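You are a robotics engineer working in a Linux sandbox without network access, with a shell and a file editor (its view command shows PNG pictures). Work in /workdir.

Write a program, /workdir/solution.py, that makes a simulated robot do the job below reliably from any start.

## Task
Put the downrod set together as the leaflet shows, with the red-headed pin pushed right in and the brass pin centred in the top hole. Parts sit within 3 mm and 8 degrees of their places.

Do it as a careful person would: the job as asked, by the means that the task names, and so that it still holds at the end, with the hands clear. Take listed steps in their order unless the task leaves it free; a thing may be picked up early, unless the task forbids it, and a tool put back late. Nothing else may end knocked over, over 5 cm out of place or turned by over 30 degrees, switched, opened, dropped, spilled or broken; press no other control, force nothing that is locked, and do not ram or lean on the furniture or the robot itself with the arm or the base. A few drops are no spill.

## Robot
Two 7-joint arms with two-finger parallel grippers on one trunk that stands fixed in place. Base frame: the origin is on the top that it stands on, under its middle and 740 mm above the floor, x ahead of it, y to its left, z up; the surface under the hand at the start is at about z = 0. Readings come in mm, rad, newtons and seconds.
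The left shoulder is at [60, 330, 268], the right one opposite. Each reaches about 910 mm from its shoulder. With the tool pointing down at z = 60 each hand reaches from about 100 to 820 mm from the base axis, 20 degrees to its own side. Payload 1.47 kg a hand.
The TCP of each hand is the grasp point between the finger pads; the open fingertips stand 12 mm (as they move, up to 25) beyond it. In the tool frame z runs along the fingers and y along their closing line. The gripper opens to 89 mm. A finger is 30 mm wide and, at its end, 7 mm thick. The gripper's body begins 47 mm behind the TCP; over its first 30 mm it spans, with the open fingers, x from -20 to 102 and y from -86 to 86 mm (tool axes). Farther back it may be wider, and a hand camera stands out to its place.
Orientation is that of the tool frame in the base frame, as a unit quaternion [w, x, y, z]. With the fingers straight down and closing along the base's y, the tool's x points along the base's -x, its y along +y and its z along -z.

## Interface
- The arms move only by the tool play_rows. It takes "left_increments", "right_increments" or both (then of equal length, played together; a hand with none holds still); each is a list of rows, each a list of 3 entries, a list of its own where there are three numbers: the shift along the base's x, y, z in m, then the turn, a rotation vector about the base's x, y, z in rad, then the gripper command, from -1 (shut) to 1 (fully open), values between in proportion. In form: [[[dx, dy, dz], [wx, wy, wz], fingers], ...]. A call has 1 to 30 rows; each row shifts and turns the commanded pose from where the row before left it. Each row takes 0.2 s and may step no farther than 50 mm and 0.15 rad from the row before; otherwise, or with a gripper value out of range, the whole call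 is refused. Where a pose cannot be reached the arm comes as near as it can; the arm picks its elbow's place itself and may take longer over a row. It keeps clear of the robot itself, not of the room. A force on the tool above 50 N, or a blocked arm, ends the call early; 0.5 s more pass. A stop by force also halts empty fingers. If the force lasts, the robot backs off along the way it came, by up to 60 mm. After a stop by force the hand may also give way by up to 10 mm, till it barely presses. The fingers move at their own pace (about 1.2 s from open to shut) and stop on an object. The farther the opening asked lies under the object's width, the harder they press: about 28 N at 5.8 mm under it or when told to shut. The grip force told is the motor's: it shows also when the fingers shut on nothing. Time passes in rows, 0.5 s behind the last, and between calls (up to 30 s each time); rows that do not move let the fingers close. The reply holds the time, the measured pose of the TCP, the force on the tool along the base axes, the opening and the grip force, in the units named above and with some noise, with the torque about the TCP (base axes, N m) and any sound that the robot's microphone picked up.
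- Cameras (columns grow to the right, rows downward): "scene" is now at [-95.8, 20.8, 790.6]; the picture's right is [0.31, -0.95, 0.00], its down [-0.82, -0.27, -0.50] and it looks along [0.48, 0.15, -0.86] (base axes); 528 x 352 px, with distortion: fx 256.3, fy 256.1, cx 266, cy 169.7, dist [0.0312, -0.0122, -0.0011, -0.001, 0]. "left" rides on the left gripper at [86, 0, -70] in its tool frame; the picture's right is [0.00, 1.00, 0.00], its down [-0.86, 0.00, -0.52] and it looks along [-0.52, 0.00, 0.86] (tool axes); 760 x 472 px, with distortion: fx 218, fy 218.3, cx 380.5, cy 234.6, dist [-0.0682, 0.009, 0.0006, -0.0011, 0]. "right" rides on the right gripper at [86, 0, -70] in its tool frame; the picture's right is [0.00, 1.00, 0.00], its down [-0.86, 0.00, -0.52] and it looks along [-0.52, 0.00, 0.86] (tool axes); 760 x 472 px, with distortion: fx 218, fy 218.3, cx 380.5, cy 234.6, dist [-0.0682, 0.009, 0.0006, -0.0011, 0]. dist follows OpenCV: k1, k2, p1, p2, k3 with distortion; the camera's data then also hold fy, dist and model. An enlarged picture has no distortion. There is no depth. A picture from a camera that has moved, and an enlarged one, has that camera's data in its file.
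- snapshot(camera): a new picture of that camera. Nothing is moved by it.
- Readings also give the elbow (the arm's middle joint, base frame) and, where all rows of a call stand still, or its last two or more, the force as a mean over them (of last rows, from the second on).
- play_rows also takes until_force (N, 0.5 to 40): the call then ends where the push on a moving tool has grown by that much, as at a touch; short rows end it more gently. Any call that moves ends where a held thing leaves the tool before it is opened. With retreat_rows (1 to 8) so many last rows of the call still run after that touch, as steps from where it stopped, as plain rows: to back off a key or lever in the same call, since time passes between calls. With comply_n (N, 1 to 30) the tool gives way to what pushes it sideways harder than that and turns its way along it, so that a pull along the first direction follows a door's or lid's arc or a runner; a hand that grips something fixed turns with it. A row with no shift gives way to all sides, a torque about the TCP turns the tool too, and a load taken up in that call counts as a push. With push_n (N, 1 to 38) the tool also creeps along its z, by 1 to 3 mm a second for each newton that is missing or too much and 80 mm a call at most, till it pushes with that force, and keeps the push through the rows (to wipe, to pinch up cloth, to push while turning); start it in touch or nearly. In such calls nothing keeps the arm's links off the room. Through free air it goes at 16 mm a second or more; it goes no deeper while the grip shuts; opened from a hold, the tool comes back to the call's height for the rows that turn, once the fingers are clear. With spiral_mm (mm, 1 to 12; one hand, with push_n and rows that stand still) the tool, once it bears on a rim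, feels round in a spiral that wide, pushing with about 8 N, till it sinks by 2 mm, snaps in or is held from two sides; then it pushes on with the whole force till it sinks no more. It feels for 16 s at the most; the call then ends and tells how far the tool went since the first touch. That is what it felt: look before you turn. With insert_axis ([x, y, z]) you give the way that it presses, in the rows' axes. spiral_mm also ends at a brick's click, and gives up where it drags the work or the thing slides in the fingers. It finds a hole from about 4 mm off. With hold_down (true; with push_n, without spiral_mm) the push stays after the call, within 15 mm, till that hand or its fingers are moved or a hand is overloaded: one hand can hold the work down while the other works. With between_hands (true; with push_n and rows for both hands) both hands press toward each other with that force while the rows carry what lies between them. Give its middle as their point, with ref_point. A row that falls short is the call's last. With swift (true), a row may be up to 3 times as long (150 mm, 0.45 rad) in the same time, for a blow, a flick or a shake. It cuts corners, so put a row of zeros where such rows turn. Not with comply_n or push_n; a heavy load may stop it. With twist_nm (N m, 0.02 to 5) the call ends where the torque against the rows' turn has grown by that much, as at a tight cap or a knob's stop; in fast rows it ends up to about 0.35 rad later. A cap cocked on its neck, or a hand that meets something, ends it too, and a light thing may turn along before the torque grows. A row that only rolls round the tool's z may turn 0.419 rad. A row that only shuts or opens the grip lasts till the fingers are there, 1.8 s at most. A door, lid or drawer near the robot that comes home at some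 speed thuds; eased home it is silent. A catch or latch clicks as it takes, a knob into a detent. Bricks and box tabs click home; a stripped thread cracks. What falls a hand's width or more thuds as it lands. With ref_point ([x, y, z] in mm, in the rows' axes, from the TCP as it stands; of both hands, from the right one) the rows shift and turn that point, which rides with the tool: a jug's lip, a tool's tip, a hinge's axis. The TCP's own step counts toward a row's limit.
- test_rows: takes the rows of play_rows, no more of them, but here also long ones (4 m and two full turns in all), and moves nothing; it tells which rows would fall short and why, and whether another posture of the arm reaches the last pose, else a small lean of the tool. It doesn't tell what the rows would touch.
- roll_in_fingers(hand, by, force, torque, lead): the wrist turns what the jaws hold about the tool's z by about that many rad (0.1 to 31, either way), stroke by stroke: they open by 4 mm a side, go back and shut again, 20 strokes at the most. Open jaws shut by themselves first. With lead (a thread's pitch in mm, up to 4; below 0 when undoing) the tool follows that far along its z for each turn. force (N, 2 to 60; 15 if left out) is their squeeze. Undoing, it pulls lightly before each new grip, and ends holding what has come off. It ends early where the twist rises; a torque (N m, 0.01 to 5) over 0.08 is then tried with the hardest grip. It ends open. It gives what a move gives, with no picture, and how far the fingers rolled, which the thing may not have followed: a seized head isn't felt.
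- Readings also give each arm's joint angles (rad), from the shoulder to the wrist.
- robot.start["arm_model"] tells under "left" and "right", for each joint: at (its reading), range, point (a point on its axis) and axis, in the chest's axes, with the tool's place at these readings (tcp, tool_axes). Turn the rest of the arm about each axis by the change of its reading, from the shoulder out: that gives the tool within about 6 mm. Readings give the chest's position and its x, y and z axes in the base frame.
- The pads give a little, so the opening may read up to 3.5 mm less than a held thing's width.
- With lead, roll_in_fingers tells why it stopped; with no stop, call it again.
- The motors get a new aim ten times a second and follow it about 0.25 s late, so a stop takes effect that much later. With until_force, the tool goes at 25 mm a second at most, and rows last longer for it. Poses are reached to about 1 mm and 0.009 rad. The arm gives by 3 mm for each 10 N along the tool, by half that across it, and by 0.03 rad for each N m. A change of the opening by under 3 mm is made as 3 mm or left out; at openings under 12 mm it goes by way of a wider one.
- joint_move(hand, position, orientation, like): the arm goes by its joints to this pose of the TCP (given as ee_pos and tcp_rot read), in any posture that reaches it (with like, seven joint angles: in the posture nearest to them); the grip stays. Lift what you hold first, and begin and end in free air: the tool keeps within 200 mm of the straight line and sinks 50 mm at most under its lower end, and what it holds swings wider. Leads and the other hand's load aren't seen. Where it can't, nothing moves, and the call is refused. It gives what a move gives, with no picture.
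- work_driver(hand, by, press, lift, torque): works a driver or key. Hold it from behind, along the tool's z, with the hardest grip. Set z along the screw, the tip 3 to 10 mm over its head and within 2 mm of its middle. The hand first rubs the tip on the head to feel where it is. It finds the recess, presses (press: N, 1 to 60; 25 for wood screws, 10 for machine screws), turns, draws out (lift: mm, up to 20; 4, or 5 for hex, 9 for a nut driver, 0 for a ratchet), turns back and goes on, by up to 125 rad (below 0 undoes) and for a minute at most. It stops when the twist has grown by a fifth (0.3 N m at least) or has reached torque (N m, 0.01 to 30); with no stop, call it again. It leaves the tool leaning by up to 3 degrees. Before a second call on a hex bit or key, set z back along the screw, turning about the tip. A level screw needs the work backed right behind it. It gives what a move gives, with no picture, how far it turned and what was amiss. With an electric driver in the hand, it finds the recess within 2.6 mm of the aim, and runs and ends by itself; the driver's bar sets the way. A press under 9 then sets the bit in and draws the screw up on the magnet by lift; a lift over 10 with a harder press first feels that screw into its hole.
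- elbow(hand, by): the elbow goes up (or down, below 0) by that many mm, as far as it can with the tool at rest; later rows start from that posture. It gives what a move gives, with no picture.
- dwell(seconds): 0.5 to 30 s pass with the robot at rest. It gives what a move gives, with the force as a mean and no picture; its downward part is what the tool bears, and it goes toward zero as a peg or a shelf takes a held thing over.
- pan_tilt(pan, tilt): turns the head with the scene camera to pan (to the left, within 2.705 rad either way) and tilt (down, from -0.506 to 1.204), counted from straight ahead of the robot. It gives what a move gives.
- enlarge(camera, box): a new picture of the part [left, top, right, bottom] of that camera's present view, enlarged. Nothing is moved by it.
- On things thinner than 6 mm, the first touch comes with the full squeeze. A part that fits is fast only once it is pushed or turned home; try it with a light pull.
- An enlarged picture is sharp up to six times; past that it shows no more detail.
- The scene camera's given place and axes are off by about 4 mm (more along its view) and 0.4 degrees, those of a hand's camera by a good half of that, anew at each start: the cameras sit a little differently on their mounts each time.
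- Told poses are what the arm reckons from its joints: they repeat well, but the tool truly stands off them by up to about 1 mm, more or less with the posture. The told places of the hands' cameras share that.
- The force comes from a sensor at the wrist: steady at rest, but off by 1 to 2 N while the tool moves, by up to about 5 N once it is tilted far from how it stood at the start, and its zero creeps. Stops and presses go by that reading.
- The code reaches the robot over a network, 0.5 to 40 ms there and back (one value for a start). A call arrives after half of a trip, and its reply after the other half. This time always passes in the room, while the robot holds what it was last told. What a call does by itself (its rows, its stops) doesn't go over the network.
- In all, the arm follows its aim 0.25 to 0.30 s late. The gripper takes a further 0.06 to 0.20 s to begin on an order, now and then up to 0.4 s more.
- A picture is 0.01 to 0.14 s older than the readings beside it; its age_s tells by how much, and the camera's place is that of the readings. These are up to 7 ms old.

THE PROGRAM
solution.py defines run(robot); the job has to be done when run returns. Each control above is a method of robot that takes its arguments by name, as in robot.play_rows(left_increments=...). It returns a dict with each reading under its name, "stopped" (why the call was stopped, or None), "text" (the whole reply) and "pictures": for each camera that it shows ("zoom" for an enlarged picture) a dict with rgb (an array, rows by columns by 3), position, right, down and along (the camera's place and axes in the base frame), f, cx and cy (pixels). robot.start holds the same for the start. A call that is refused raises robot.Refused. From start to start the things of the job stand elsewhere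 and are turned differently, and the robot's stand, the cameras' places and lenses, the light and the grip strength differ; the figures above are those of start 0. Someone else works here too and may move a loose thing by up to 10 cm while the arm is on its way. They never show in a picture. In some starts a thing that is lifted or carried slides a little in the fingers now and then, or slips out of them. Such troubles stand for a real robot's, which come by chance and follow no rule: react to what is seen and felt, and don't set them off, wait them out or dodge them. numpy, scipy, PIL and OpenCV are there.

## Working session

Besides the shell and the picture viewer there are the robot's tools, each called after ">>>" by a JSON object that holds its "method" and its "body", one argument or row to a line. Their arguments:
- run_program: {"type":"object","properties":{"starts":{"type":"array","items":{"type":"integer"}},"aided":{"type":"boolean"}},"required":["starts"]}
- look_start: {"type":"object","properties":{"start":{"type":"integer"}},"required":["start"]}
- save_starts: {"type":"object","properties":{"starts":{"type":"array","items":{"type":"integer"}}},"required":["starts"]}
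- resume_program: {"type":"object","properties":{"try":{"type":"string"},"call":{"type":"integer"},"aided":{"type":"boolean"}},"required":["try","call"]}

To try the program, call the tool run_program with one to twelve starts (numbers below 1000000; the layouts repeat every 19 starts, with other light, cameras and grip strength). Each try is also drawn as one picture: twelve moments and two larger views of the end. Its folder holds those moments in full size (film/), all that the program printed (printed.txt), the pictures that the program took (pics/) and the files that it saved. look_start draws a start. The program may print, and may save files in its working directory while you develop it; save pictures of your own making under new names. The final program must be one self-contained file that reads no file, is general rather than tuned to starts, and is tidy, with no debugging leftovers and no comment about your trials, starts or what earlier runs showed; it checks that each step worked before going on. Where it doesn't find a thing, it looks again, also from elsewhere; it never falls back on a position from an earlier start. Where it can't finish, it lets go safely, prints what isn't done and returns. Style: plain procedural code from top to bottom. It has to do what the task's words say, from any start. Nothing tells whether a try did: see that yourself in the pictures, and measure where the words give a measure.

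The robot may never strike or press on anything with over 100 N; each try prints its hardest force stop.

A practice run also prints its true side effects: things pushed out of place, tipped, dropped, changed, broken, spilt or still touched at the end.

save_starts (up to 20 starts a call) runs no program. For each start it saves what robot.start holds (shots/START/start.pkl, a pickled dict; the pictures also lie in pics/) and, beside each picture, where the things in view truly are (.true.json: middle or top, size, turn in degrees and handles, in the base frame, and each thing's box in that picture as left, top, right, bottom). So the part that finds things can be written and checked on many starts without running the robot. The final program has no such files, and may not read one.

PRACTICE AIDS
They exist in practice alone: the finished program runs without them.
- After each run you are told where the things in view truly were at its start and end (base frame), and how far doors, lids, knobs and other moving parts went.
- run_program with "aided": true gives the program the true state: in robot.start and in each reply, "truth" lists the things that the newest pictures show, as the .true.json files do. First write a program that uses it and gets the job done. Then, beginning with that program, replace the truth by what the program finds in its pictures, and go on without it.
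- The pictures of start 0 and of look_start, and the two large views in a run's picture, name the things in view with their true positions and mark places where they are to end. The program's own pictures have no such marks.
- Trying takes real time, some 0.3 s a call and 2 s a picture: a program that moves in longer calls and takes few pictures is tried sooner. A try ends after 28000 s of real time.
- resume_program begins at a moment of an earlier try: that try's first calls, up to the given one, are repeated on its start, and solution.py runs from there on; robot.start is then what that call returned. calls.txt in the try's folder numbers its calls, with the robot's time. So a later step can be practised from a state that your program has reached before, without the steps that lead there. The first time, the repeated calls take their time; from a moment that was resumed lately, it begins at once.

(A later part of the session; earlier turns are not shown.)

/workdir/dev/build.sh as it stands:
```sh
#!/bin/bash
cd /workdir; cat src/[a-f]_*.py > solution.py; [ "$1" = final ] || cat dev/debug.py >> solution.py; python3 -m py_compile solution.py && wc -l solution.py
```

```bash
cd /workdir && cat src/f_steps.py; cat dev/debug.py
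```

```text
# ---------------------------------------------------------------- the steps of the leaflet

def begin(robot):
    """Draws both arms in, finds the leaflet and then the parts."""
    for store in (now, aim, jaws, cameras, held, holds, way_out, parked, baulked, botched, barred,
                  parts, measured, lost, fitted, world):
        store.clear()
    now.update(robot.start)
    for hand in SIDE:
        aim[hand], jaws[hand] = pose_of(hand), 20.0
        cameras[hand] = dict(lens=plain_view(robot.start["pictures"][hand]), known=False,
                             tilt=np.zeros(3), shift=np.zeros(3), mount=np.zeros(6))
    for hand, side in SIDE.items():
        origin, axes = aim[hand]
        unwind = turn(-UP * side * now[hand + "_joint angles"][6] / 3)
        move(robot, hand, (flat(origin) + 360 * UP, unwind @ axes))
        azimuth = bearing(origin - SHOULDER[hand])
        drawn_in = SHOULDER[hand] + 220 * heading(azimuth) + 360 * UP, tool_axes(azimuth + 1.4 * side)
        play(robot, hand, swing(hand, aim[hand], drawn_in))
    sightings = []
    for pan in (0.0, 0.45, -0.45):
        robot.pan_tilt(pan=pan, tilt=0.9)
        picture = robot.enlarge(camera="scene", box=[66, 30, 462, 294])["pictures"]["zoom"]
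        sightings.append(find_leaflet(plain_view(picture)))
        world["leaflet"], score = max(sightings, key=lambda sighting: sighting[1])
        if score > 0.6:
            break
    if score < 0.45:
        del world["leaflet"]
        raise Setback("cannot find the leaflet")
    for hand in SIDE:
        park(robot, hand)


def tool_at(name, seat, hole, depth, side):
    """The tool's pose that holds a pin's tip this far past the middle of a hole, from one end and at one roll."""
    way = side[0] * hole[1]
    tip = hole[0] + depth * way + UP * PIN_HOLES[name]["aim"]
    return tool_for(seat, tool_axes(bearing(way), 0, side[1]), tip, -way)


def lanes(name, seat, hole):
    """The ways in which a hand can bring a pin to a hole, with their poses, their room and their cost.

    Only loose parts may stand in them."""
    wall, home, points = PIN_HOLES[name]["wall"], PIN_HOLES[name]["home"], hand_points(23 if name == "red" else 16)
    fixed, loose = obstacles_but(*parts), obstacles_but(name, "coupling", "rod", *fitted)
    found = []
    for side in itertools.product((1, -1), PIN_HOLES[name]["rolls"]):
        poses = [tool_at(name, seat, hole, depth, side) for depth in (-wall - PIN_HOLES[name]["lead"], -wall, home)]
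        if clearance(poses, points, fixed) > 4:
            room = clearance(poses, points, loose)
            for hand in SIDE:
                cost = strain(hand, poses[0]) + 10 * abs(side[1]) + 20 - np.clip(room, 0, 20) + 25 * (room < 4)
                found.append(dict(hand=hand, side=side, poses=poses, points=points, room=room, cost=cost))
    return [lane for lane in found if lane["cost"] < np.inf and reluctance(lane["hand"]) < 60]


def awkwardness(spot, angle):
    """A cost for building the set at this spot with its holes at this bearing: how well the pins can get in."""
    total = 0.0
    for name, hole in PIN_HOLES.items():
        ways = lanes(name, hole["hold"], (spot + hole["height"] * UP, heading(angle)))
        best = sorted(min([lane["cost"] for lane in ways if lane["hand"] == hand], default=np.inf) for hand in SIDE)
        total += best[0] + 0.4 * min(best[1], 80)
    return total


def set_coupling(robot):
    """Stands the coupling where both hands have room to work, and checks the cameras on it."""
    placer = fetch(robot, "coupling")
    put_down(robot, placer, awkwardness)
    if "coupling" not in parts:
        raise Setback("the coupling does not stand upright yet")
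    seen = calibrate(robot, placer)
    if not (seen and cameras[other(placer)]["known"]):
        seen |= calibrate(robot, other(placer))
    if not seen:
        raise Setback("neither hand can get round the coupling")
    if awkwardness(flat(parts["coupling"][0]), bearing(parts["coupling"][1][:, 0])) == np.inf:
        raise Setback("the coupling does not stand with its cross hole where the hands can get at it")
    measured.add("coupling")


def fit_rod(robot):
    """Stands the rod in the socket with its lower hole in line with the socket's."""
    if "coupling" not in measured:
        set_coupling(robot)
    hand = fetch(robot, "rod")
    if "coupling" not in measured:
        raise Setback("the coupling has been moved")

    def seats():
        """The tool's poses with the rod's foot on the socket's floor, for either way round."""
        socket, rod = parts["coupling"], compose(aim[hand], held[hand][1])
        angle = bearing(socket[1][:, 0]) - bearing(rod[1][:, 0])
        foot = flat(socket[0]) + SOCKET_FLOOR * UP
        return [tool_for(held[hand][1], turn(UP * (angle + half)) @ aim[hand][1], foot, UP) for half in (0, np.pi)]

    entry = SOCKET_TOP - SOCKET_FLOOR
    if not any(go(robot, hand, shifted(seat, UP * (entry + 32)), then=[seat])
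               for seat in sorted(seats(), key=lambda pose: strain(hand, pose))):
        raise Setback("the rod cannot be brought over the coupling")
    measure_load(robot, hand)
    feel(robot, hand, shifted(min(seats(), key=lambda pose: unlike(pose, aim[hand])), UP * (entry + 12)), force=4)
    view = look(robot, hand, parts["coupling"][0] + 35 * UP, 48)
    refit_coupling(view)
    measure_load(robot, hand, view)
    seat = min(seats(), key=lambda pose: unlike(pose, aim[hand]))
    way_out[hand] = shifted(seat, UP * (entry + 25))
    try:
        lower(robot, hand, seat, entry, 0.5)
        let_go(robot, hand, 20)
    finally:
        if hand not in held:
            parts["rod"] = flat(parts["coupling"][0]) + SOCKET_FLOOR * UP, parts["coupling"][1]
            fitted.extend(["coupling", "rod"])
    back_off(robot, hand)


def check_rod(robot):
    try:
        hand = measure_set(robot, 0.0)
        refit_coupling(look(robot, hand, parts["coupling"][0] + 15 * UP, 44))
        askew = wrap(2 * (bearing(parts["rod"][1][:, 0]) - bearing(parts["coupling"][1][:, 0]))) / 2
        if abs(askew) > 0.06 or abs(parts["rod"][0][2] - SOCKET_FLOOR) > 1.8:
            raise Setback(f"the rod's holes are {np.degrees(askew):.0f} degrees off, or it is not down")
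    except Setback:
        fitted.clear()
        raise


def lower(robot, hand, seat, entry, short):
    """Lowers the load straight to short mm over the seat; it enters its mate entry mm over it."""
    for aside in [(0, 0), (1.2, 0), (-1.2, 0), (0, 1.2), (0, -1.2)]:
        line = shifted(seat, np.append(aside, 0))
        feel(robot, hand, shifted(line, UP * (entry + 5)), force=4)
        if feel(robot, hand, shifted(line, UP * (entry - 8)), force=4, step=1.5):
            feel(robot, hand, shifted(seat, UP * short), force=5)
            if aim[hand][0][2] < seat[0][2] + short + 3:
                return
        move(robot, hand, shifted(aim[hand], UP * (seat[0][2] + entry + 5 - aim[hand][0][2])), step=10)
    raise Setback(f"the {TITLES[held[hand][0]]} would not go down")


def rod_top():
    return flat(parts["rod"][0]) + (SOCKET_FLOOR + ROD_LENGTH) * UP


def refit_coupling(view):
    """Measures the coupling again; what is fitted in it goes with it."""
    before = parts["coupling"]
    pose, score = fit("coupling", [view], before, [4, 4, 0.3, 0, 0, 0.05], 8)
    if score < 0.6 * USUAL_SCORE["coupling"]:
        measured.discard("coupling")
        raise Setback("the coupling is not where it was left")
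    for name in fitted:
        parts[name] = shifted(parts[name], flat(pose[0] - before[0]))
    parts["coupling"] = pose


def refit_rod(view, twist):
    """Measures the rod's upper end again; the rest of the set goes with it."""
    before = rod_top() - ROD_LENGTH * UP, parts["rod"][1]
    pose, score = fit("rod", [view], before, [4, 4, 0.5, 0.008, 0.008, twist], 10, pivot=ROD_LENGTH)
    if score < 0.55 * USUAL_SCORE["rod"]:
        raise Setback("the rod is not where it was left")
    foot = pose[0] + ROD_LENGTH * (pose[1][:, 2] - UP)
    for name in fitted:
        parts[name] = shifted(parts[name], flat(foot - before[0]))
    parts["rod"] = foot, turn(UP * bearing(pose[1][:, 0]))


def measure_set(robot, facing):
    """Looks down on the set, the camera turned by facing from the line of the holes; returns the hand used."""
    yaw = bearing(parts["rod"][1][:, 0]) + facing
    options = []
    for hand, half, more in itertools.product(SIDE, (0, np.pi), (0, 0.45, -0.45)):
        goal = rod_top() + 48 * UP, tool_axes(yaw + half + more)
        cost = strain(hand, goal) + 3 * reluctance(hand) + 20 * abs(more) + 0.02 * min(unlike(goal, aim[hand]), 300)
        options.append(dict(cost=cost, hand=hand, goal=goal, then=[], gap=max(jaws[hand], 50.0)))
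    option = first_reached(robot, options)
    if option is None:
        raise Setback("no hand can get over the set")
    refit_rod(look(robot, option["hand"], rod_top() - 15 * UP, 34), 0 if facing else 0.08)
    return option["hand"]


def thread(robot, name):
    """Slides a part down the rod as far as the hand can follow, and lets it go."""
    hand = fetch(robot, name)
    distance = max(SHAPES[below]["radius"] for below in fitted) + SHAPES[name]["radius"] + 5

    def seated(axes):
        return tool_for(held[hand][1], axes, flat(rod_top()) + SEATS[name] * UP, UP)

    def gap_over(seat):
        """How far over its seat the part has to be let go, lest the hand meet the rod."""
        points, rod = hand_points(gap_of(hand) + 12), np.array(boxes_of("rod", parts["rod"]))
        return max([0.7] + [z + 2 for z in range(0, 90, 2) if clearance([shifted(seat, UP * z)], points, rod) < 4])

    options = []
    for yaw in np.arange(12) * np.pi / 6:
        axes = turn(UP * (yaw - yaw_of(aim[hand][1]))) @ aim[hand][1]
        beside = tool_for(held[hand][1], axes, rod_top() + 25 * UP - distance * heading(yaw), UP)
        lowest = shifted(seated(axes), UP * gap_over(seated(axes)))
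        room = clearance([lowest], hand_points(gap_of(hand) + 12), obstacles_but(*fitted))
        options.append(dict(cost=strain(hand, lowest) + strain(hand, beside) - room if room > 2 else np.inf,
                            hand=hand, goal=beside, then=[shifted(lowest, 100 * UP), lowest]))
    if first_reached(robot, options) is None:
        raise Setback(f"the {TITLES[name]} cannot be brought over the rod")
    refit_rod(look(robot, hand, rod_top() - 15 * UP, 34), 0)
    measure_load(robot, hand)
    seat, entry = seated(aim[hand][1]), rod_top()[2] - SEATS[name]
    way_out[hand] = shifted(seat, UP * (entry + 25))
    try:
        move(robot, hand, way_out[hand], step=20)
        lower(robot, hand, seat, entry - dict(cover=32).get(name, 0), gap_over(seat))
        let_go(robot, hand)
        way_out[hand] = flat(seat[0]) + UP * (rod_top()[2] + 48), seat[1]
    finally:
        if hand not in held:
            parts[name] = flat(rod_top()) + SEATS[name] * UP, LEVEL
            fitted.append(name)
    back_off(robot, hand)


def check_seat(robot, name):
    """Looks, from more sides if need be, whether a part is down on its seat."""
    for facing in (0.0, np.pi / 2, np.pi / 4):
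        view = sighting(robot, measure_set(robot, facing), name, 12)
        pose, score = fit(name, [view], parts[name], [1, 1, 5, 0.03, 0.03, 0], 8)
        if score > 0.56 * USUAL_SCORE[name] and abs(pose[0][2] - SEATS[name]) < 2.5 and pose[1][2, 2] > np.cos(0.1):
            return
    forget(name)
    raise Setback(f"the {TITLES[name]} is not on its seat")


def hole_of(name):
    """The middle and the direction of a pin's hole."""
    origin, axes = parts["coupling" if name == "red" else "rod"]
    return flat(origin) + PIN_HOLES[name]["height"] * UP, axes[:, 0]


def refit_hole(robot, hand, name, way):
    """Looks at a pin's hole and the held pin together, and measures the hole again; returns the view."""
    pin = compose(pose_of(hand), held[hand][1])
    ends = pin[0] + SHAPES[name]["height"] * pin[1][:, 2], hole_of(name)[0] + (PIN_HOLES[name]["wall"] + 6) * way
    view = look(robot, hand, np.mean(ends, 0), max(apart(*ends) / 2, 46 if name == "red" else 38))
    if name == "red":
        refit_coupling(view)
    else:
        refit_rod(view, 0)
    return view


def steady_force(robot, hand, goal):
    """Makes a short move and returns the force at rest after it."""
    play(robot, hand, straight(aim[hand], goal) + [goal] * 2)
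    return np.array(now[hand + "_mean force"], float)


def feed(robot, hand, name, way):
    """Feeds a pin in by short steps that give way to what pushes it aside; returns how deep its tip gets.

    The set stands loose, so a pin that is stuck shows by pushing it along."""
    home = PIN_HOLES[name]["home"] + (0.5 if name == "red" else 0.0)

    def depth():
        return (compose(pose_of(hand), held[hand][1])[0] - hole_of(name)[0]) @ way

    free = steady_force(robot, hand, aim[hand])
    push, stalls = np.zeros(3), 0
    for _ in range(20):
        before = depth()
        for _ in range(3):
            aside = push - way * (way @ push)
            aside[2] -= np.clip(aside[2], 0, 0.6)
            aside *= np.linalg.norm(aside) > 0.45
            ahead = 0.0 if way @ push < -0.7 and aside.any() else np.clip(home - depth(), 0, 1.6)
            push = steady_force(robot, hand, shifted(aim[hand], ahead * way + np.clip(0.3 * aside, -0.6, 0.6))) - free
        refit_hole(robot, hand, name, way)
        stalls = stalls + 1 if depth() < before + 1.5 else 0
        if depth() > home - 0.7 or stalls >= (2 if depth() > home - 4 else 3):
            break
    return depth()


def fit_pin(robot, name):
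    """Slides a pin into its hole, at least so far that it stays there."""
    wall, home = PIN_HOLES[name]["wall"], PIN_HOLES[name]["home"]
    ways = [lane for lane in lanes(name, PIN_HOLES[name]["hold"], hole_of(name)) if lane["hand"] not in baulked]
    if not ways:
        baulked.clear()
        raise Setback(f"no hand can bring the {TITLES[name]} to its hole")
    best = min(ways, key=lambda lane: lane["cost"])
    if best["room"] < 4:
        for hand in list(held):
            put_down(robot, hand)
        make_room(robot, name, best["poses"], best["points"])
        raise Setback(f"a part stood in the way of the {TITLES[name]}")
    hand = fetch(robot, name, {lane["hand"] for lane in ways if lane["room"] >= 4})
    option = first_reached(robot, [dict(lane, goal=shifted(lane["poses"][0], 50 * UP * (name == "red")),
                                        then=lane["poses"])
                                   for lane in lanes(name, held[hand][1], hole_of(name))
                                   if lane["hand"] == hand and lane["room"] > 2
                                   and clearance(lane["poses"], lane["points"], obstacles_but()) > 0.2])
    if option is None:
        baulked.add(hand)
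        raise Setback(f"the {hand} hand cannot bring the {TITLES[name]} to its hole")
    way, way_out[hand] = option["side"][0] * hole_of(name)[1], aim[hand]
    if not feel(robot, hand, option["poses"][0], force=4):
        raise Setback(f"something stands in the way of the {TITLES[name]}")
    way_out[hand] = aim[hand]

    def tool(depth):
        return tool_at(name, held[hand][1], hole_of(name), depth, option["side"])

    for depth in (-wall - 8, -wall - 3):
        measure_load(robot, hand, refit_hole(robot, hand, name, way))
        move(robot, hand, tool(depth), step=8)
    try:
        if feed(robot, hand, name, way) < (-5 if name == "red" else 12):
            move(robot, hand, shifted(aim[hand], way * (way @ (tool(-wall - 8)[0] - aim[hand][0]))), step=2)
            refit_hole(robot, hand, name, way)
            raise Setback(f"the {TITLES[name]} would not go through its hole")
        let_go(robot, hand, 10)
        way_out[hand] = shifted(aim[hand], -22 * way)
    finally:
        if hand not in held:
            parts[name] = hole_of(name)[0] + home * way, axes_along(-way)
            fitted.append(name)
    back_off(robot, hand)
    baulked.clear()


def pin_offset(robot, name):
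    """The hand that looked, how far a pin in its hole has yet to go, and the direction of its tip."""
    for facing in (np.pi / 2, np.pi / 2 + 0.6):
        hand = measure_set(robot, facing)
        view = look(robot, hand, hole_of(name)[0], 58 if name == "red" else 42)
        if name == "red":
            refit_coupling(view)
            view["screens"]["coupling"] = parts["coupling"]
        (middle, axis), home = hole_of(name), PIN_HOLES[name]["home"]
        way = -axis * np.sign(axis @ parts[name][1][:, 2])
        frame = axes_along(-way)
        pose, score = max((fit(name, [view], (middle + (home - short) * way, frame), [0.3, 0.3, 2, 0.02, 0.04, 0], 1,
                               frame, pivot=home) for short in range(-6, 34, 3)),
                          key=lambda result: result[1])
        if score > 0.65 * USUAL_SCORE[name]:
            parts[name] = pose
            return hand, home - (pose[0] - middle) @ way, way
    forget(name)
    raise Setback(f"the {TITLES[name]} is not in its hole")


def check_pin(robot, name):
    """Measures how deep a pin is in, and pushes it with the edge of the shut fingers until it is right."""
    for _ in range(4):
        hand, short, way = pin_offset(robot, name)
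        if short < 1.0 if name == "red" else abs(short) < 1.2:
            return
        middle, home = hole_of(name)[0], PIN_HOLES[name]["home"]
        way = way * np.sign(short)
        end = middle - way * (SHAPES[name]["height"] - home - (1.0 if name == "red" else 0.0))
        options = []
        for half, roll in itertools.product((0, np.pi), (0.0, 0.6, -0.6)):
            axes = tool_axes(bearing(way) + half, 0, roll)
            pushed = end - 15 * way - axes @ [0, 3.5, fingertip(0) - 6], axes
            if clearance([pushed], hand_points(0), obstacles_but(name)) > 1:
                options.append(dict(cost=strain(hand, pushed) + 10 * abs(roll), hand=hand, gap=0.0,
                                    goal=shifted(pushed, -way * (abs(short) + 9)), then=[pushed]))
        option = first_reached(robot, options)
        if option is None:
            break
        way_out[hand] = aim[hand]
        feel(robot, hand, option["then"][0], force=6, step=1.5)
        back_off(robot, hand)
    raise Setback(f"the {TITLES[name]} is still {abs(short):.1f} mm from its place")


def retreat(robot):
    """Backs off after a setback, opening empty fingers first."""
    for hand in list(way_out):
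        grip(robot, hand, jaws[hand])
        back_off(robot, hand)


def recover(robot, keep):
    """Backs off, looks round and finds what is lost. What is held is put down unless it is to be kept."""
    retreat(robot)
    for hand in set(SIDE) - parked:
        if go(robot, hand, (flat(aim[hand][0]) + UP * max(aim[hand][0][2], 280), aim[hand][1])):
            scan(robot, hand)
    search(robot, set(lost))
    for hand in [] if keep else list(held):
        put_down(robot, hand)


def step(robot, name):
    if name == "coupling":
        search(robot, [*TITLES, "rest"])
        set_coupling(robot)
    elif name == "rod":
        if name not in fitted:
            fit_rod(robot)
        check_rod(robot)
    elif name in PINS:
        if name not in fitted:
            fit_pin(robot, name)
        check_pin(robot, name)
    else:
        if name not in fitted:
            thread(robot, name)
        check_seat(robot, name)


def finish(robot):
    """Lets go safely of whatever is still held and takes both hands away."""
    for attempt in range(3):
        try:
            retreat(robot)
            for hand in list(held) if attempt == 0 else []:
                put_down(robot, hand)
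            for hand in list(held):
                feel(robot, hand, (flat(aim[hand][0]), aim[hand][1]))
                way_out[hand] = shifted(aim[hand], 60 * UP)
                let_go(robot, hand)
                back_off(robot, hand)
            for hand in SIDE:
                park(robot, hand)
            return
        except (Setback, robot.Refused) as setback:
            print(setback)


def run(robot):
    to_do, failures = list(TITLES), 0
    try:
        begin(robot)
    except Setback as setback:
        print(f"Nothing is done: {setback}")
        return
    while to_do and failures < 9:
        try:
            if failures:
                recover(robot, keep=failures % 3 != 2)
            step(robot, to_do[0])
            to_do, failures = to_do[1:], 0
        except (Setback, robot.Refused) as setback:
            print(f"{TITLES[to_do[0]]}: {setback}")
            failures += 4 if str(setback).startswith("cannot find") else 1
    finish(robot)
    print("Not done: " + ", ".join(TITLES[name] for name in to_do) if to_do else "The downrod set is together.")

# ---- development hooks
import pickle as _pk, sys as _sys, traceback as _tb, time as _time
_LOG=[]; _TXT=[]
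np.set_printoptions(precision=2,suppress=True,linewidth=200)
def _say(*a): _TXT.append(f"{now.get('time_s',0):6.1f} "+' '.join(str(x) for x in a))
def _caller(k=2):
    f=_sys._getframe(k); n=[]
    while f and len(n)<2:
        if not f.f_code.co_name.startswith(('<','_')): n.append(f.f_code.co_name) if f.f_code.co_name not in ('travel','go','first_reached','fit_load','play') else 0
        f=f.f_back
    return '<'.join(n)
_hv=hand_view
def hand_view(hand,picture):
    v=_hv(hand,picture)
    if '_log' not in picture:
        picture['_log']=dict(tag=_caller(3),h=hand,jpg=cv2.imencode('.jpg',picture['rgb'],[1,96])[1],draw={},i=len(_LOG)); _LOG.append(picture['_log'])
    picture['_log']['view']={k:x for k,x in v.items() if k!='rgb'}; v['log']=picture['_log']; return v
_fit=fit
def fit(name,views,pose,spread,reach,frame=LEVEL,pivot=0.0):
    p,s=_fit(name,views,pose,spread,reach,frame,pivot); c=_caller()
    if not c.startswith(("find_","any_att","quartered")):
        _say('  fit',name,c,'#',[v['log']['i'] for v in views],f'{s:.2f}','at',p[0],'d',frame.T@(p[0]-pose[0]),'rot',np.degrees(frame.T@turn_between(pose[1],p[1])),f'yaw {np.degrees(bearing(p[1][:,0])):.1f}')
        for v in views:
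            v['log'].setdefault('fits',[]).append((name,pose,p,s))
            old=v['log']['draw'].get(name)
            if old is None or not c.startswith('pin_offset') or s>old[1]:
                v['log']['draw'][name]=(traced(name,v,p,*outline(SHAPES[name],(v['eye']-p[0])@p[1]))[1],s)
    return p,s
_play=play
def play(robot,hand,path,**o):
    try: return _play(robot,hand,path,**o)
    finally: _say(hand[0],_caller(),len(path),pose_of(hand)[0],f'yaw {np.degrees(yaw_of(pose_of(hand)[1])):.0f} lean {np.degrees(np.arccos(min(1,-pose_of(hand)[1][2,2]))):.0f}','F',now[hand+'_force'],'w',now[hand+'_grip_width'],'q',np.round(now[hand+'_joint angles'],1),(now['stopped'] or '')[:90],now['text'][now['text'].find('sound'):][:60] if 'sound' in now['text'] else '')
_reach=reachable
def reachable(robot,hand,path):
    class R:
        Refused=robot.Refused
        def test_rows(self,**k):
            r=robot.test_rows(**k); t=r['text']; _WHY[0]=t[t.find('('):].split(';')[0][:60]+f'/{len(list(k.values())[0])})'; return r
    _WHY=['refused']; ok=_reach(R(),hand,path)
    if not ok: _say('  unreachable',_WHY[0],hand,path[-1][0],f'yaw {np.degrees(yaw_of(path[-1][1])):.0f} lean {np.degrees(np.arccos(min(1,-path[-1][1][2,2]))):.0f}')
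    return ok
_scan=scan
def scan(robot,hand):
    old=dict(parts); _scan(robot,hand); _say('  scan #',len(_LOG)-1,{n:middle_of(n,p)[:2].round().tolist() for n,p in parts.items() if old.get(n) is not p},'rest' in world and (world['rest'][0][:2],round(np.degrees(bearing(world['rest'][1][:,0])))))
_cal=calibrate
def calibrate(robot,hand):
    r=_cal(robot,hand); _say('  cal',hand,cameras[hand]['mount']*[1,1,1,1e3,1e3,1e3],parts['coupling'][0],np.degrees(bearing(parts['coupling'][1][:,0]))); return r
_any=any_attitude
def any_attitude(name,views,point,yaw,reach,hints=()):
    p,s=_any(name,views,point,yaw,reach,hints); c=_caller()
    if s>0.45 or c.startswith('measure'): _say('  attitude',name,c,'#',[v['log']['i'] for v in views],f'{s:.2f}','mid',middle_of(name,p),'axis',p[1][:,2])
    if not c.startswith('find_') or s>0.45:
        for v in views: v['log']['draw'][name+str(round(s,2))]=(traced(name,v,p,*outline(SHAPES[name],(v['eye']-p[0])@p[1]))[1],s)
    return p,s
_steady=steady_force
def steady_force(robot,hand,goal):
    d=goal[0]-aim[hand][0]; f=_steady(robot,hand,goal); _TXT.pop(); _say('    step',d,'at',pose_of(hand)[0],'F',f); return f
_travel=travel
def travel(robot,hand,goal,then=()):
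    ok=_travel(robot,hand,goal,then); q=np.round(now[hand+'_joint angles'],1)
    if ok and str(q) not in _TXT[-1]: _say('  elbow',q,pose_of(hand)[0]-aim[hand][0])
    return ok
_take=take
def take(robot,hand,name,grasp):
    _say('  take',name,{k:round(float(grasp[k]),1) for k in('cost','room','direct')}); _take(robot,hand,name,grasp)
_step=step
def step(robot,name):
    _say('== STEP',name)
    try: _step(robot,name)
    except Setback as e: _say('!! SETBACK',e); raise
_run=run
def run(robot):
    try: _run(robot)
    finally:
        _pk.dump(_LOG,open('log.pkl','wb')); open('log.txt','w').write('\n'.join(_TXT)+'\n')
_go=go
def go(robot,hand,goal,then=()):
    n=len(_TXT); ok=_go(robot,hand,goal,then)
    if not ok and not (len(_TXT)>n and 'unreachable' in _TXT[-1]): _say('  no way',hand,goal[0],f'yaw {np.degrees(yaw_of(goal[1])):.0f} strain {strain(hand,goal):.0f} room {room_for(hand,[goal]):.1f} from room {room_for(hand,[aim[hand]]):.1f}')
    return ok
```

```bash
cd /workdir && dev/build.sh
```

```text
2111 solution.py
```

>>> {"method": "run_program", "body": {
  "starts": [39,40,41,42,43,44,45,46,47,48,49,50]
}}

```text
start 39: the program ran to its end; ended at 659 s after 441 calls; force stops 0; side effects: none; picture: runs/029_start39/film.png
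truly, at the start (base frame, mm): motor coupling middle [355.0, 108.0, 18.0], turned -136.0 degrees; short downrod middle [320.0, 505.0, 73.0], turned -60.0 degrees; red-headed pin middle [175.0, 247.0, 5.0], turned -154.0 degrees; coupling cover middle [381.0, 234.0, 23.0], turned 45.0 degrees; trim ring middle [244.0, 553.0, 6.0], turned 120.0 degrees; ceiling cup middle [204.0, 15.0, 23.0], turned 81.0 degrees; hanger ball middle [280.0, 339.0, 15.0], turned -45.0 degrees; brass pin middle [301.0, 245.0, 3.0], turned 98.0 degrees; downrod leaflet middle [571.0, 237.0, 133.0], turned -91.0 degrees
truly, at the end (base frame, mm): motor coupling middle [241.0, -165.0, 18.0], turned -75.0 degrees; short downrod middle [241.0, -165.0, 78.0], turned 106.0 degrees; coupling cover middle [242.0, -165.0, 29.0], turned 0.0 degrees; trim ring middle [241.0, -165.0, 58.0], turned 79.0 degrees; ceiling cup middle [241.0, -164.0, 86.0], turned 83.0 degrees; hanger ball middle [241.0, -165.0, 81.0], turned -119.0 degrees; brass pin middle [242.0, -166.0, 133.0], turned 106.0 degrees; downrod leaflet middle [571.0, 237.0, 133.0], turned -91.0 degrees
coupling: the coupling was not where it was expected
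red-headed pin: the red-headed pin slipped out of the fingers
trim ring: the trim ring slipped out of the fingers
ceiling cup: the ceiling cup slipped out of the fingers
The downrod set is together.

start 40: the program ran to its end; ended at 554 s after 379 calls; force stops 0; side effects: none; picture: runs/029_start40/film.png
truly, at the start (base frame, mm): motor coupling middle [119.0, 84.0, 18.0], turned 83.0 degrees; short downrod middle [370.0, 455.0, 73.0], turned -60.0 degrees; red-headed pin middle [322.0, 177.0, 5.0], turned 22.0 degrees; coupling cover middle [418.0, 196.0, 23.0], turned -84.0 degrees; trim ring middle [359.0, 362.0, 6.0], turned -142.0 degrees; ceiling cup middle [356.0, -32.0, 23.0], turned 43.0 degrees; hanger ball middle [246.0, 332.0, 15.0], turned -148.0 degrees; brass pin middle [263.0, 257.0, 3.0], turned 166.0 degrees; downrod leaflet middle [616.0, 171.0, 133.0], turned -88.0 degrees
truly, at the end (base frame, mm): motor coupling middle [222.0, -153.0, 18.0], turned 108.0 degrees; short downrod middle [222.0, -153.0, 78.0], turned -71.0 degrees; red-headed pin middle [220.0, -148.0, 22.0], turned 109.0 degrees; coupling cover middle [222.0, -153.0, 29.0], turned -137.0 degrees; trim ring middle [222.0, -154.0, 58.0], turned 95.0 degrees; ceiling cup middle [222.0, -153.0, 86.0], turned -33.0 degrees; hanger ball middle [222.0, -154.0, 81.0], turned 169.0 degrees; brass pin middle [222.0, -154.0, 133.0], turned 109.0 degrees
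coupling: the coupling slipped out of the fingers
hanger ball: the hanger ball slipped out of the fingers
The downrod set is together.

start 41: the program ran to its end; ended at 580 s after 420 calls; force stops 0; side effects: none; picture: runs/029_start41/film.png
truly, at the start (base frame, mm): motor coupling middle [227.0, 196.0, 18.0], turned 53.0 degrees; short downrod middle [370.0, 455.0, 73.0], turned -60.0 degrees; red-headed pin middle [106.0, 114.0, 5.0], turned -87.0 degrees; coupling cover middle [291.0, 329.0, 23.0], turned -115.0 degrees; trim ring middle [503.0, 412.0, 6.0], turned 3.0 degrees; ceiling cup middle [409.0, -92.0, 23.0], turned -4.0 degrees; hanger ball middle [418.0, 214.0, 15.0], turned -95.0 degrees; brass pin middle [440.0, 23.0, 3.0], turned 57.0 degrees; downrod leaflet middle [622.0, 146.0, 133.0], turned -91.0 degrees
truly, at the end (base frame, mm): motor coupling middle [222.0, -70.0, 18.0], turned -75.0 degrees; short downrod middle [222.0, -70.0, 78.0], turned -75.0 degrees; coupling cover middle [222.0, -70.0, 29.0], turned 158.0 degrees; trim ring middle [222.0, -70.0, 58.0], turned 161.0 degrees; ceiling cup middle [222.0, -71.0, 86.0], turned -50.0 degrees; hanger ball middle [222.0, -71.0, 81.0], turned -168.0 degrees; brass pin middle [222.0, -71.0, 133.0], turned 106.0 degrees
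trim ring: the rod is not where it was left
trim ring: the rod is not where it was left
trim ring: the rod is not where it was left
trim ring: the rod is not where it was left
trim ring: the rod is not where it was left
The downrod set is together.

start 42: the program ran to its end; ended at 554 s after 378 calls; force stops 0; side effects: none; picture: runs/029_start42/film.png
truly, at the start (base frame, mm): motor coupling middle [257.0, 101.0, 18.0], turned -157.0 degrees; short downrod middle [320.0, 405.0, 73.0], turned -60.0 degrees; red-headed pin middle [247.0, -65.0, 5.0], turned -6.0 degrees; coupling cover middle [316.0, 220.0, 23.0], turned 87.0 degrees; trim ring middle [139.0, 194.0, 6.0], turned -4.0 degrees; ceiling cup middle [288.0, -121.0, 23.0], turned 177.0 degrees; hanger ball middle [354.0, 22.0, 15.0], turned -84.0 degrees; brass pin middle [306.0, -12.0, 3.0], turned 54.0 degrees; downrod leaflet middle [553.0, 253.0, 133.0], turned -83.0 degrees
truly, at the end (base frame, mm): motor coupling middle [220.0, 139.0, 18.0], turned -180.0 degrees; short downrod middle [220.0, 139.0, 78.0], turned 0.0 degrees; red-headed pin middle [225.0, 139.0, 22.0], turned 0.0 degrees; coupling cover middle [220.0, 139.0, 29.0], turned -33.0 degrees; trim ring middle [220.0, 139.0, 58.0], turned -43.0 degrees; ceiling cup middle [220.0, 139.0, 86.0], turned 74.0 degrees; hanger ball middle [220.0, 139.0, 81.0], turned 129.0 degrees; brass pin middle [219.0, 139.0, 133.0], turned 0.0 degrees; downrod leaflet middle [553.0, 253.0, 133.0], turned -83.0 degrees
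The downrod set is together.

start 43: the program ran to its end; ended at 624 s after 442 calls; force stops 0; side effects: none; picture: runs/029_start43/film.png
truly, at the start (base frame, mm): motor coupling middle [230.0, 341.0, 18.0], turned 80.0 degrees; short downrod middle [370.0, 355.0, 73.0], turned -60.0 degrees; red-headed pin middle [233.0, -134.0, 5.0], turned -26.0 degrees; coupling cover middle [136.0, 130.0, 23.0], turned 108.0 degrees; trim ring middle [173.0, 16.0, 6.0], turned 174.0 degrees; ceiling cup middle [343.0, -154.0, 23.0], turned -1.0 degrees; hanger ball middle [351.0, 176.0, 15.0], turned 52.0 degrees; brass pin middle [271.0, -46.0, 6.0], turned -100.0 degrees; downrod leaflet middle [597.0, 38.0, 133.0], turned -84.0 degrees
truly, at the end (base frame, mm): motor coupling middle [250.0, 141.0, 18.0], turned 70.0 degrees; short downrod middle [250.0, 141.0, 78.0], turned -110.0 degrees; coupling cover middle [250.0, 141.0, 29.0], turned 103.0 degrees; trim ring middle [250.0, 142.0, 58.0], turned 162.0 degrees; ceiling cup middle [250.0, 141.0, 86.0], turned 104.0 degrees; hanger ball middle [250.0, 142.0, 81.0], turned 99.0 degrees; brass pin middle [250.0, 142.0, 133.0], turned -110.0 degrees
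brass pin: the brass pin slipped out of the fingers
brass pin: the brass pin slipped out of the fingers
The downrod set is together.

start 44: the program ran to its end; ended at 922 s after 640 calls; force stops 0; side effects: none; picture: runs/029_start44/film.png
truly, at the start (base frame, mm): motor coupling middle [439.0, -144.0, 18.0], turned 145.0 degrees; short downrod middle [223.0, 18.0, 73.0], turned -15.0 degrees; red-headed pin middle [322.0, -409.0, 5.0], turned 17.0 degrees; coupling cover middle [184.0, -273.0, 23.0], turned -128.0 degrees; trim ring middle [320.0, -35.0, 6.0], turned -58.0 degrees; ceiling cup middle [525.0, -385.0, 23.0], turned 124.0 degrees; hanger ball middle [557.0, -522.0, 15.0], turned 147.0 degrees; brass pin middle [310.0, -245.0, 3.0], turned 155.0 degrees; downrod leaflet middle [491.0, 63.0, 133.0], turned -46.0 degrees
truly, at the end (base frame, mm): motor coupling middle [177.0, -116.0, 18.0], turned 149.0 degrees; short downrod middle [177.0, -116.0, 78.0], turned -32.0 degrees; red-headed pin middle [181.0, -119.0, 22.0], turned -31.0 degrees; coupling cover middle [177.0, -116.0, 29.0], turned -49.0 degrees; trim ring middle [176.0, -116.0, 58.0], turned -112.0 degrees; ceiling cup middle [176.0, -116.0, 86.0], turned 66.0 degrees; hanger ball middle [176.0, -116.0, 81.0], turned -166.0 degrees; brass pin middle [177.0, -116.0, 133.0], turned -32.0 degrees; downrod leaflet middle [491.0, 63.0, 133.0], turned -46.0 degrees
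rod: the rod slipped out of the fingers
red-headed pin: the red-headed pin slipped out of the fingers
red-headed pin: the right arm fell short of its pose
red-headed pin: the red-headed pin slipped out of the fingers
red-headed pin: stopped in row 1 (left hand): the arm was blocked (forearm on something outside); the commanded pose is now the measured one
red-headed pin: stopped in row 3 (left hand): the arm was blocked; the commanded pose is now the measured one
red-headed pin: stopped in row 5 (left hand): the arm was blocked; the commanded pose is now the measured one
ceiling cup: the ceiling cup slipped out of the fingers
hanger ball: the hanger ball slipped out of the fingers
hanger ball: the hanger ball slipped out of the fingers
The downrod set is together.

start 45: the program ran to its end; ended at 495 s after 352 calls; force stops 0; side effects: none; picture: runs/029_start45/film.png
truly, at the start (base frame, mm): motor coupling middle [212.0, 96.0, 18.0], turned -106.0 degrees; short downrod middle [370.0, 255.0, 73.0], turned -60.0 degrees; red-headed pin middle [260.0, -115.0, 8.0], turned 177.0 degrees; coupling cover middle [351.0, 104.0, 23.0], turned -83.0 degrees; trim ring middle [161.0, 262.0, 6.0], turned 128.0 degrees; ceiling cup middle [377.0, -161.0, 23.0], turned -60.0 degrees; hanger ball middle [174.0, -109.0, 15.0], turned 143.0 degrees; brass pin middle [389.0, 13.0, 3.0], turned -37.0 degrees; downrod leaflet middle [596.0, -3.0, 133.0], turned -94.0 degrees
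truly, at the end (base frame, mm): motor coupling middle [191.0, 78.0, 18.0], turned -90.0 degrees; short downrod middle [191.0, 77.0, 78.0], turned -90.0 degrees; red-headed pin middle [191.0, 83.0, 22.0], turned 90.0 degrees; coupling cover middle [192.0, 77.0, 29.0], turned -160.0 degrees; trim ring middle [191.0, 77.0, 58.0], turned 110.0 degrees; ceiling cup middle [192.0, 77.0, 86.0], turned -179.0 degrees; hanger ball middle [191.0, 77.0, 81.0], turned 99.0 degrees; brass pin middle [191.0, 77.0, 133.0], turned -91.0 degrees
The downrod set is together.

start 46: the program ran to its end; ended at 515 s after 347 calls; force stops 0; side effects: none; picture: runs/029_start46/film.png
truly, at the start (base frame, mm): motor coupling middle [310.0, 264.0, 18.0], turned -53.0 degrees; short downrod middle [320.0, 505.0, 73.0], turned -60.0 degrees; red-headed pin middle [207.0, -13.0, 5.0], turned 39.0 degrees; coupling cover middle [125.0, 441.0, 23.0], turned 2.0 degrees; trim ring middle [149.0, 225.0, 6.0], turned -144.0 degrees; ceiling cup middle [366.0, 85.0, 23.0], turned -73.0 degrees; hanger ball middle [426.0, 275.0, 15.0], turned 72.0 degrees; brass pin middle [100.0, 150.0, 3.0], turned 90.0 degrees; downrod leaflet middle [592.0, 301.0, 133.0], turned -93.0 degrees
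truly, at the end (base frame, mm): motor coupling middle [230.0, -141.0, 18.0], turned -75.0 degrees; short downrod middle [230.0, -141.0, 78.0], turned 106.0 degrees; red-headed pin middle [229.0, -136.0, 22.0], turned 105.0 degrees; coupling cover middle [231.0, -141.0, 29.0], turned -136.0 degrees; trim ring middle [231.0, -141.0, 58.0], turned -107.0 degrees; ceiling cup middle [231.0, -141.0, 86.0], turned -88.0 degrees; hanger ball middle [231.0, -141.0, 81.0], turned 56.0 degrees; brass pin middle [230.0, -140.0, 133.0], turned 106.0 degrees; downrod leaflet middle [592.0, 301.0, 133.0], turned -93.0 degrees
The downrod set is together.

start 47: the program ran to its end; ended at 555 s after 373 calls; force stops 0; side effects: none; picture: runs/029_start47/film.png
truly, at the start (base frame, mm): motor coupling middle [112.0, -138.0, 18.0], turned 145.0 degrees; short downrod middle [370.0, 255.0, 73.0], turned -60.0 degrees; red-headed pin middle [262.0, -124.0, 16.0], turned -90.0 degrees; coupling cover middle [494.0, 356.0, 23.0], turned 30.0 degrees; trim ring middle [218.0, 241.0, 6.0], turned 129.0 degrees; ceiling cup middle [184.0, 63.0, 23.0], turned 36.0 degrees; hanger ball middle [447.0, 3.0, 15.0], turned -70.0 degrees; brass pin middle [305.0, 57.0, 3.0], turned -42.0 degrees; downrod leaflet middle [617.0, 3.0, 133.0], turned -90.0 degrees
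truly, at the end (base frame, mm): short downrod middle [410.0, -105.0, 78.0], turned -121.0 degrees; red-headed pin middle [407.0, -110.0, 22.0], turned -121.0 degrees; coupling cover middle [409.0, -105.0, 29.0], turned -30.0 degrees; trim ring middle [409.0, -105.0, 58.0], turned 101.0 degrees; ceiling cup middle [410.0, -105.0, 86.0], turned 66.0 degrees; hanger ball middle [409.0, -105.0, 81.0], turned -162.0 degrees; brass pin middle [410.0, -104.0, 133.0], turned -122.0 degrees
The downrod set is together.

start 48: the program ran to its end; ended at 518 s after 363 calls; force stops 0; side effects: none; picture: runs/029_start48/film.png
truly, at the start (base frame, mm): motor coupling middle [272.0, 62.0, 18.0], turned -144.0 degrees; short downrod middle [370.0, 255.0, 73.0], turned -60.0 degrees; red-headed pin middle [355.0, 8.0, 5.0], turned 95.0 degrees; coupling cover middle [401.0, -132.0, 23.0], turned 48.0 degrees; trim ring middle [118.0, 198.0, 6.0], turned 38.0 degrees; ceiling cup middle [213.0, -337.0, 23.0], turned -82.0 degrees; hanger ball middle [384.0, -278.0, 15.0], turned 34.0 degrees; brass pin middle [261.0, -54.0, 3.0], turned -43.0 degrees; downrod leaflet middle [581.0, -36.0, 133.0], turned -86.0 degrees
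truly, at the end (base frame, mm): motor coupling middle [269.0, 118.0, 18.0], turned -120.0 degrees; short downrod middle [269.0, 118.0, 78.0], turned -120.0 degrees; red-headed pin middle [272.0, 123.0, 22.0], turned 61.0 degrees; coupling cover middle [269.0, 118.0, 29.0], turned 76.0 degrees; trim ring middle [270.0, 118.0, 58.0], turned 49.0 degrees; ceiling cup middle [269.0, 119.0, 86.0], turned 99.0 degrees; hanger ball middle [269.0, 119.0, 81.0], turned 78.0 degrees; brass pin middle [270.0, 119.0, 133.0], turned 60.0 degrees
cover: the fingers closed to 0 mm, not on the cover
The downrod set is together.

start 49: the program ran to its end; ended at 525 s after 368 calls; force stops 0; side effects: none; picture: runs/029_start49/film.png
truly, at the start (base frame, mm): motor coupling middle [137.0, -241.0, 18.0], turned 30.0 degrees; short downrod middle [152.0, 88.0, 73.0], turned -15.0 degrees; red-headed pin middle [211.0, -294.0, 5.0], turned -128.0 degrees; coupling cover middle [195.0, -91.0, 23.0], turned -93.0 degrees; trim ring middle [288.0, 4.0, 6.0], turned -46.0 degrees; ceiling cup middle [517.0, -367.0, 23.0], turned 84.0 degrees; hanger ball middle [466.0, -169.0, 15.0], turned -73.0 degrees; brass pin middle [395.0, -121.0, 3.0], turned 17.0 degrees; downrod leaflet middle [526.0, 68.0, 133.0], turned -44.0 degrees
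truly, at the end (base frame, mm): motor coupling middle [260.0, -191.0, 18.0], turned 76.0 degrees; short downrod middle [260.0, -190.0, 78.0], turned 76.0 degrees; red-headed pin middle [262.0, -185.0, 22.0], turned 75.0 degrees; coupling cover middle [260.0, -191.0, 29.0], turned -39.0 degrees; trim ring middle [260.0, -191.0, 58.0], turned 15.0 degrees; ceiling cup middle [261.0, -190.0, 86.0], turned -169.0 degrees; hanger ball middle [260.0, -190.0, 81.0], turned 32.0 degrees; brass pin middle [260.0, -190.0, 133.0], turned 76.0 degrees; downrod leaflet middle [526.0, 68.0, 133.0], turned -44.0 degrees
The downrod set is together.

start 50: the program ran to its end; ended at 565 s after 396 calls; force stops 0; side effects: none; picture: runs/029_start50/film.png
truly, at the start (base frame, mm): motor coupling middle [412.0, 195.0, 18.0], turned -180.0 degrees; short downrod middle [370.0, 455.0, 73.0], turned -60.0 degrees; red-headed pin middle [80.0, 72.0, 5.0], turned 62.0 degrees; coupling cover middle [169.0, 128.0, 23.0], turned 176.0 degrees; trim ring middle [247.0, 285.0, 6.0], turned 112.0 degrees; ceiling cup middle [288.0, -125.0, 23.0], turned -161.0 degrees; hanger ball middle [347.0, 285.0, 15.0], turned -172.0 degrees; brass pin middle [367.0, 124.0, 3.0], turned -122.0 degrees; downrod leaflet middle [602.0, 229.0, 133.0], turned -94.0 degrees
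truly, at the end (base frame, mm): motor coupling middle [390.0, 1.0, 18.0], turned 89.0 degrees; short downrod middle [390.0, 1.0, 78.0], turned -93.0 degrees; coupling cover middle [390.0, 0.0, 29.0], turned 167.0 degrees; trim ring middle [390.0, 0.0, 58.0], turned 100.0 degrees; ceiling cup middle [390.0, 0.0, 86.0], turned -176.0 degrees; hanger ball middle [390.0, 0.0, 81.0], turned 143.0 degrees; brass pin middle [390.0, 0.0, 133.0], turned -92.0 degrees
rod: the rod slipped out of the fingers
rod: the rod slipped out of the fingers
The downrod set is together.
```

```bash
cd /workdir && grep -n "STEP\|SETBACK" runs/029_start44/log.txt; grep -n "STEP\|SETBACK" runs/029_start41/log.txt; grep -n "STEP\|SETBACK" runs/029_start39/log.txt
```

```text
7:  21.1 == STEP coupling
88: 149.4 == STEP rod
103: 168.4 !! SETBACK the rod slipped out of the fingers
107: 170.2 == STEP rod
133: 202.6 == STEP red
147: 229.9 !! SETBACK the red-headed pin slipped out of the fingers
151: 232.8 == STEP red
163: 248.1 !! SETBACK the right arm fell short of its pose
168: 253.8 == STEP red
205: 315.6 !! SETBACK the red-headed pin slipped out of the fingers
208: 317.2 == STEP red
285: 415.2 !! SETBACK stopped in row 1 (left hand): the arm was blocked (forearm on something outside); the commanded pose is now the measured one
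291: 422.9 == STEP red
313: 445.2 == STEP cover
336: 484.4 == STEP ring
362: 536.7 == STEP cup
374: 559.3 !! SETBACK the ceiling cup slipped out of the fingers
378: 562.4 == STEP cup
418: 610.9 == STEP ball
430: 630.5 !! SETBACK the hanger ball slipped out of the fingers
434: 633.8 == STEP ball
474: 719.4 !! SETBACK the hanger ball slipped out of the fingers
479: 722.3 == STEP ball
565: 834.3 == STEP brass
7:  21.4 == STEP coupling
45: 117.4 == STEP rod
74: 163.5 == STEP red
152: 257.5 == STEP cover
176: 302.0 == STEP ring
189: 327.4 !! SETBACK the rod is not where it was left
192: 330.0 == STEP ring
195: 333.2 !! SETBACK the rod is not where it was left
205: 347.8 == STEP ring
218: 364.4 !! SETBACK the rod is not where it was left
221: 367.0 == STEP ring
224: 370.3 !! SETBACK the rod is not where it was left
227: 372.9 == STEP ring
230: 376.2 !! SETBACK the rod is not where it was left
240: 391.1 == STEP ring
263: 424.2 == STEP cup
286: 460.3 == STEP ball
324: 499.1 == STEP brass
7:  22.5 == STEP coupling
37:  86.0 !! SETBACK the coupling was not where it was expected
41:  87.9 == STEP coupling
77: 173.5 == STEP rod
104: 219.8 == STEP red
118: 242.8 !! SETBACK the red-headed pin slipped out of the fingers
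122: 246.5 == STEP red
206: 341.1 == STEP cover
230: 382.4 == STEP ring
243: 406.4 !! SETBACK the trim ring slipped out of the fingers
248: 408.9 == STEP ring
274: 462.3 == STEP cup
286: 480.0 !! SETBACK the ceiling cup slipped out of the fingers
290: 482.7 == STEP cup
317: 529.3 == STEP ball
340: 570.1 == STEP brass
```

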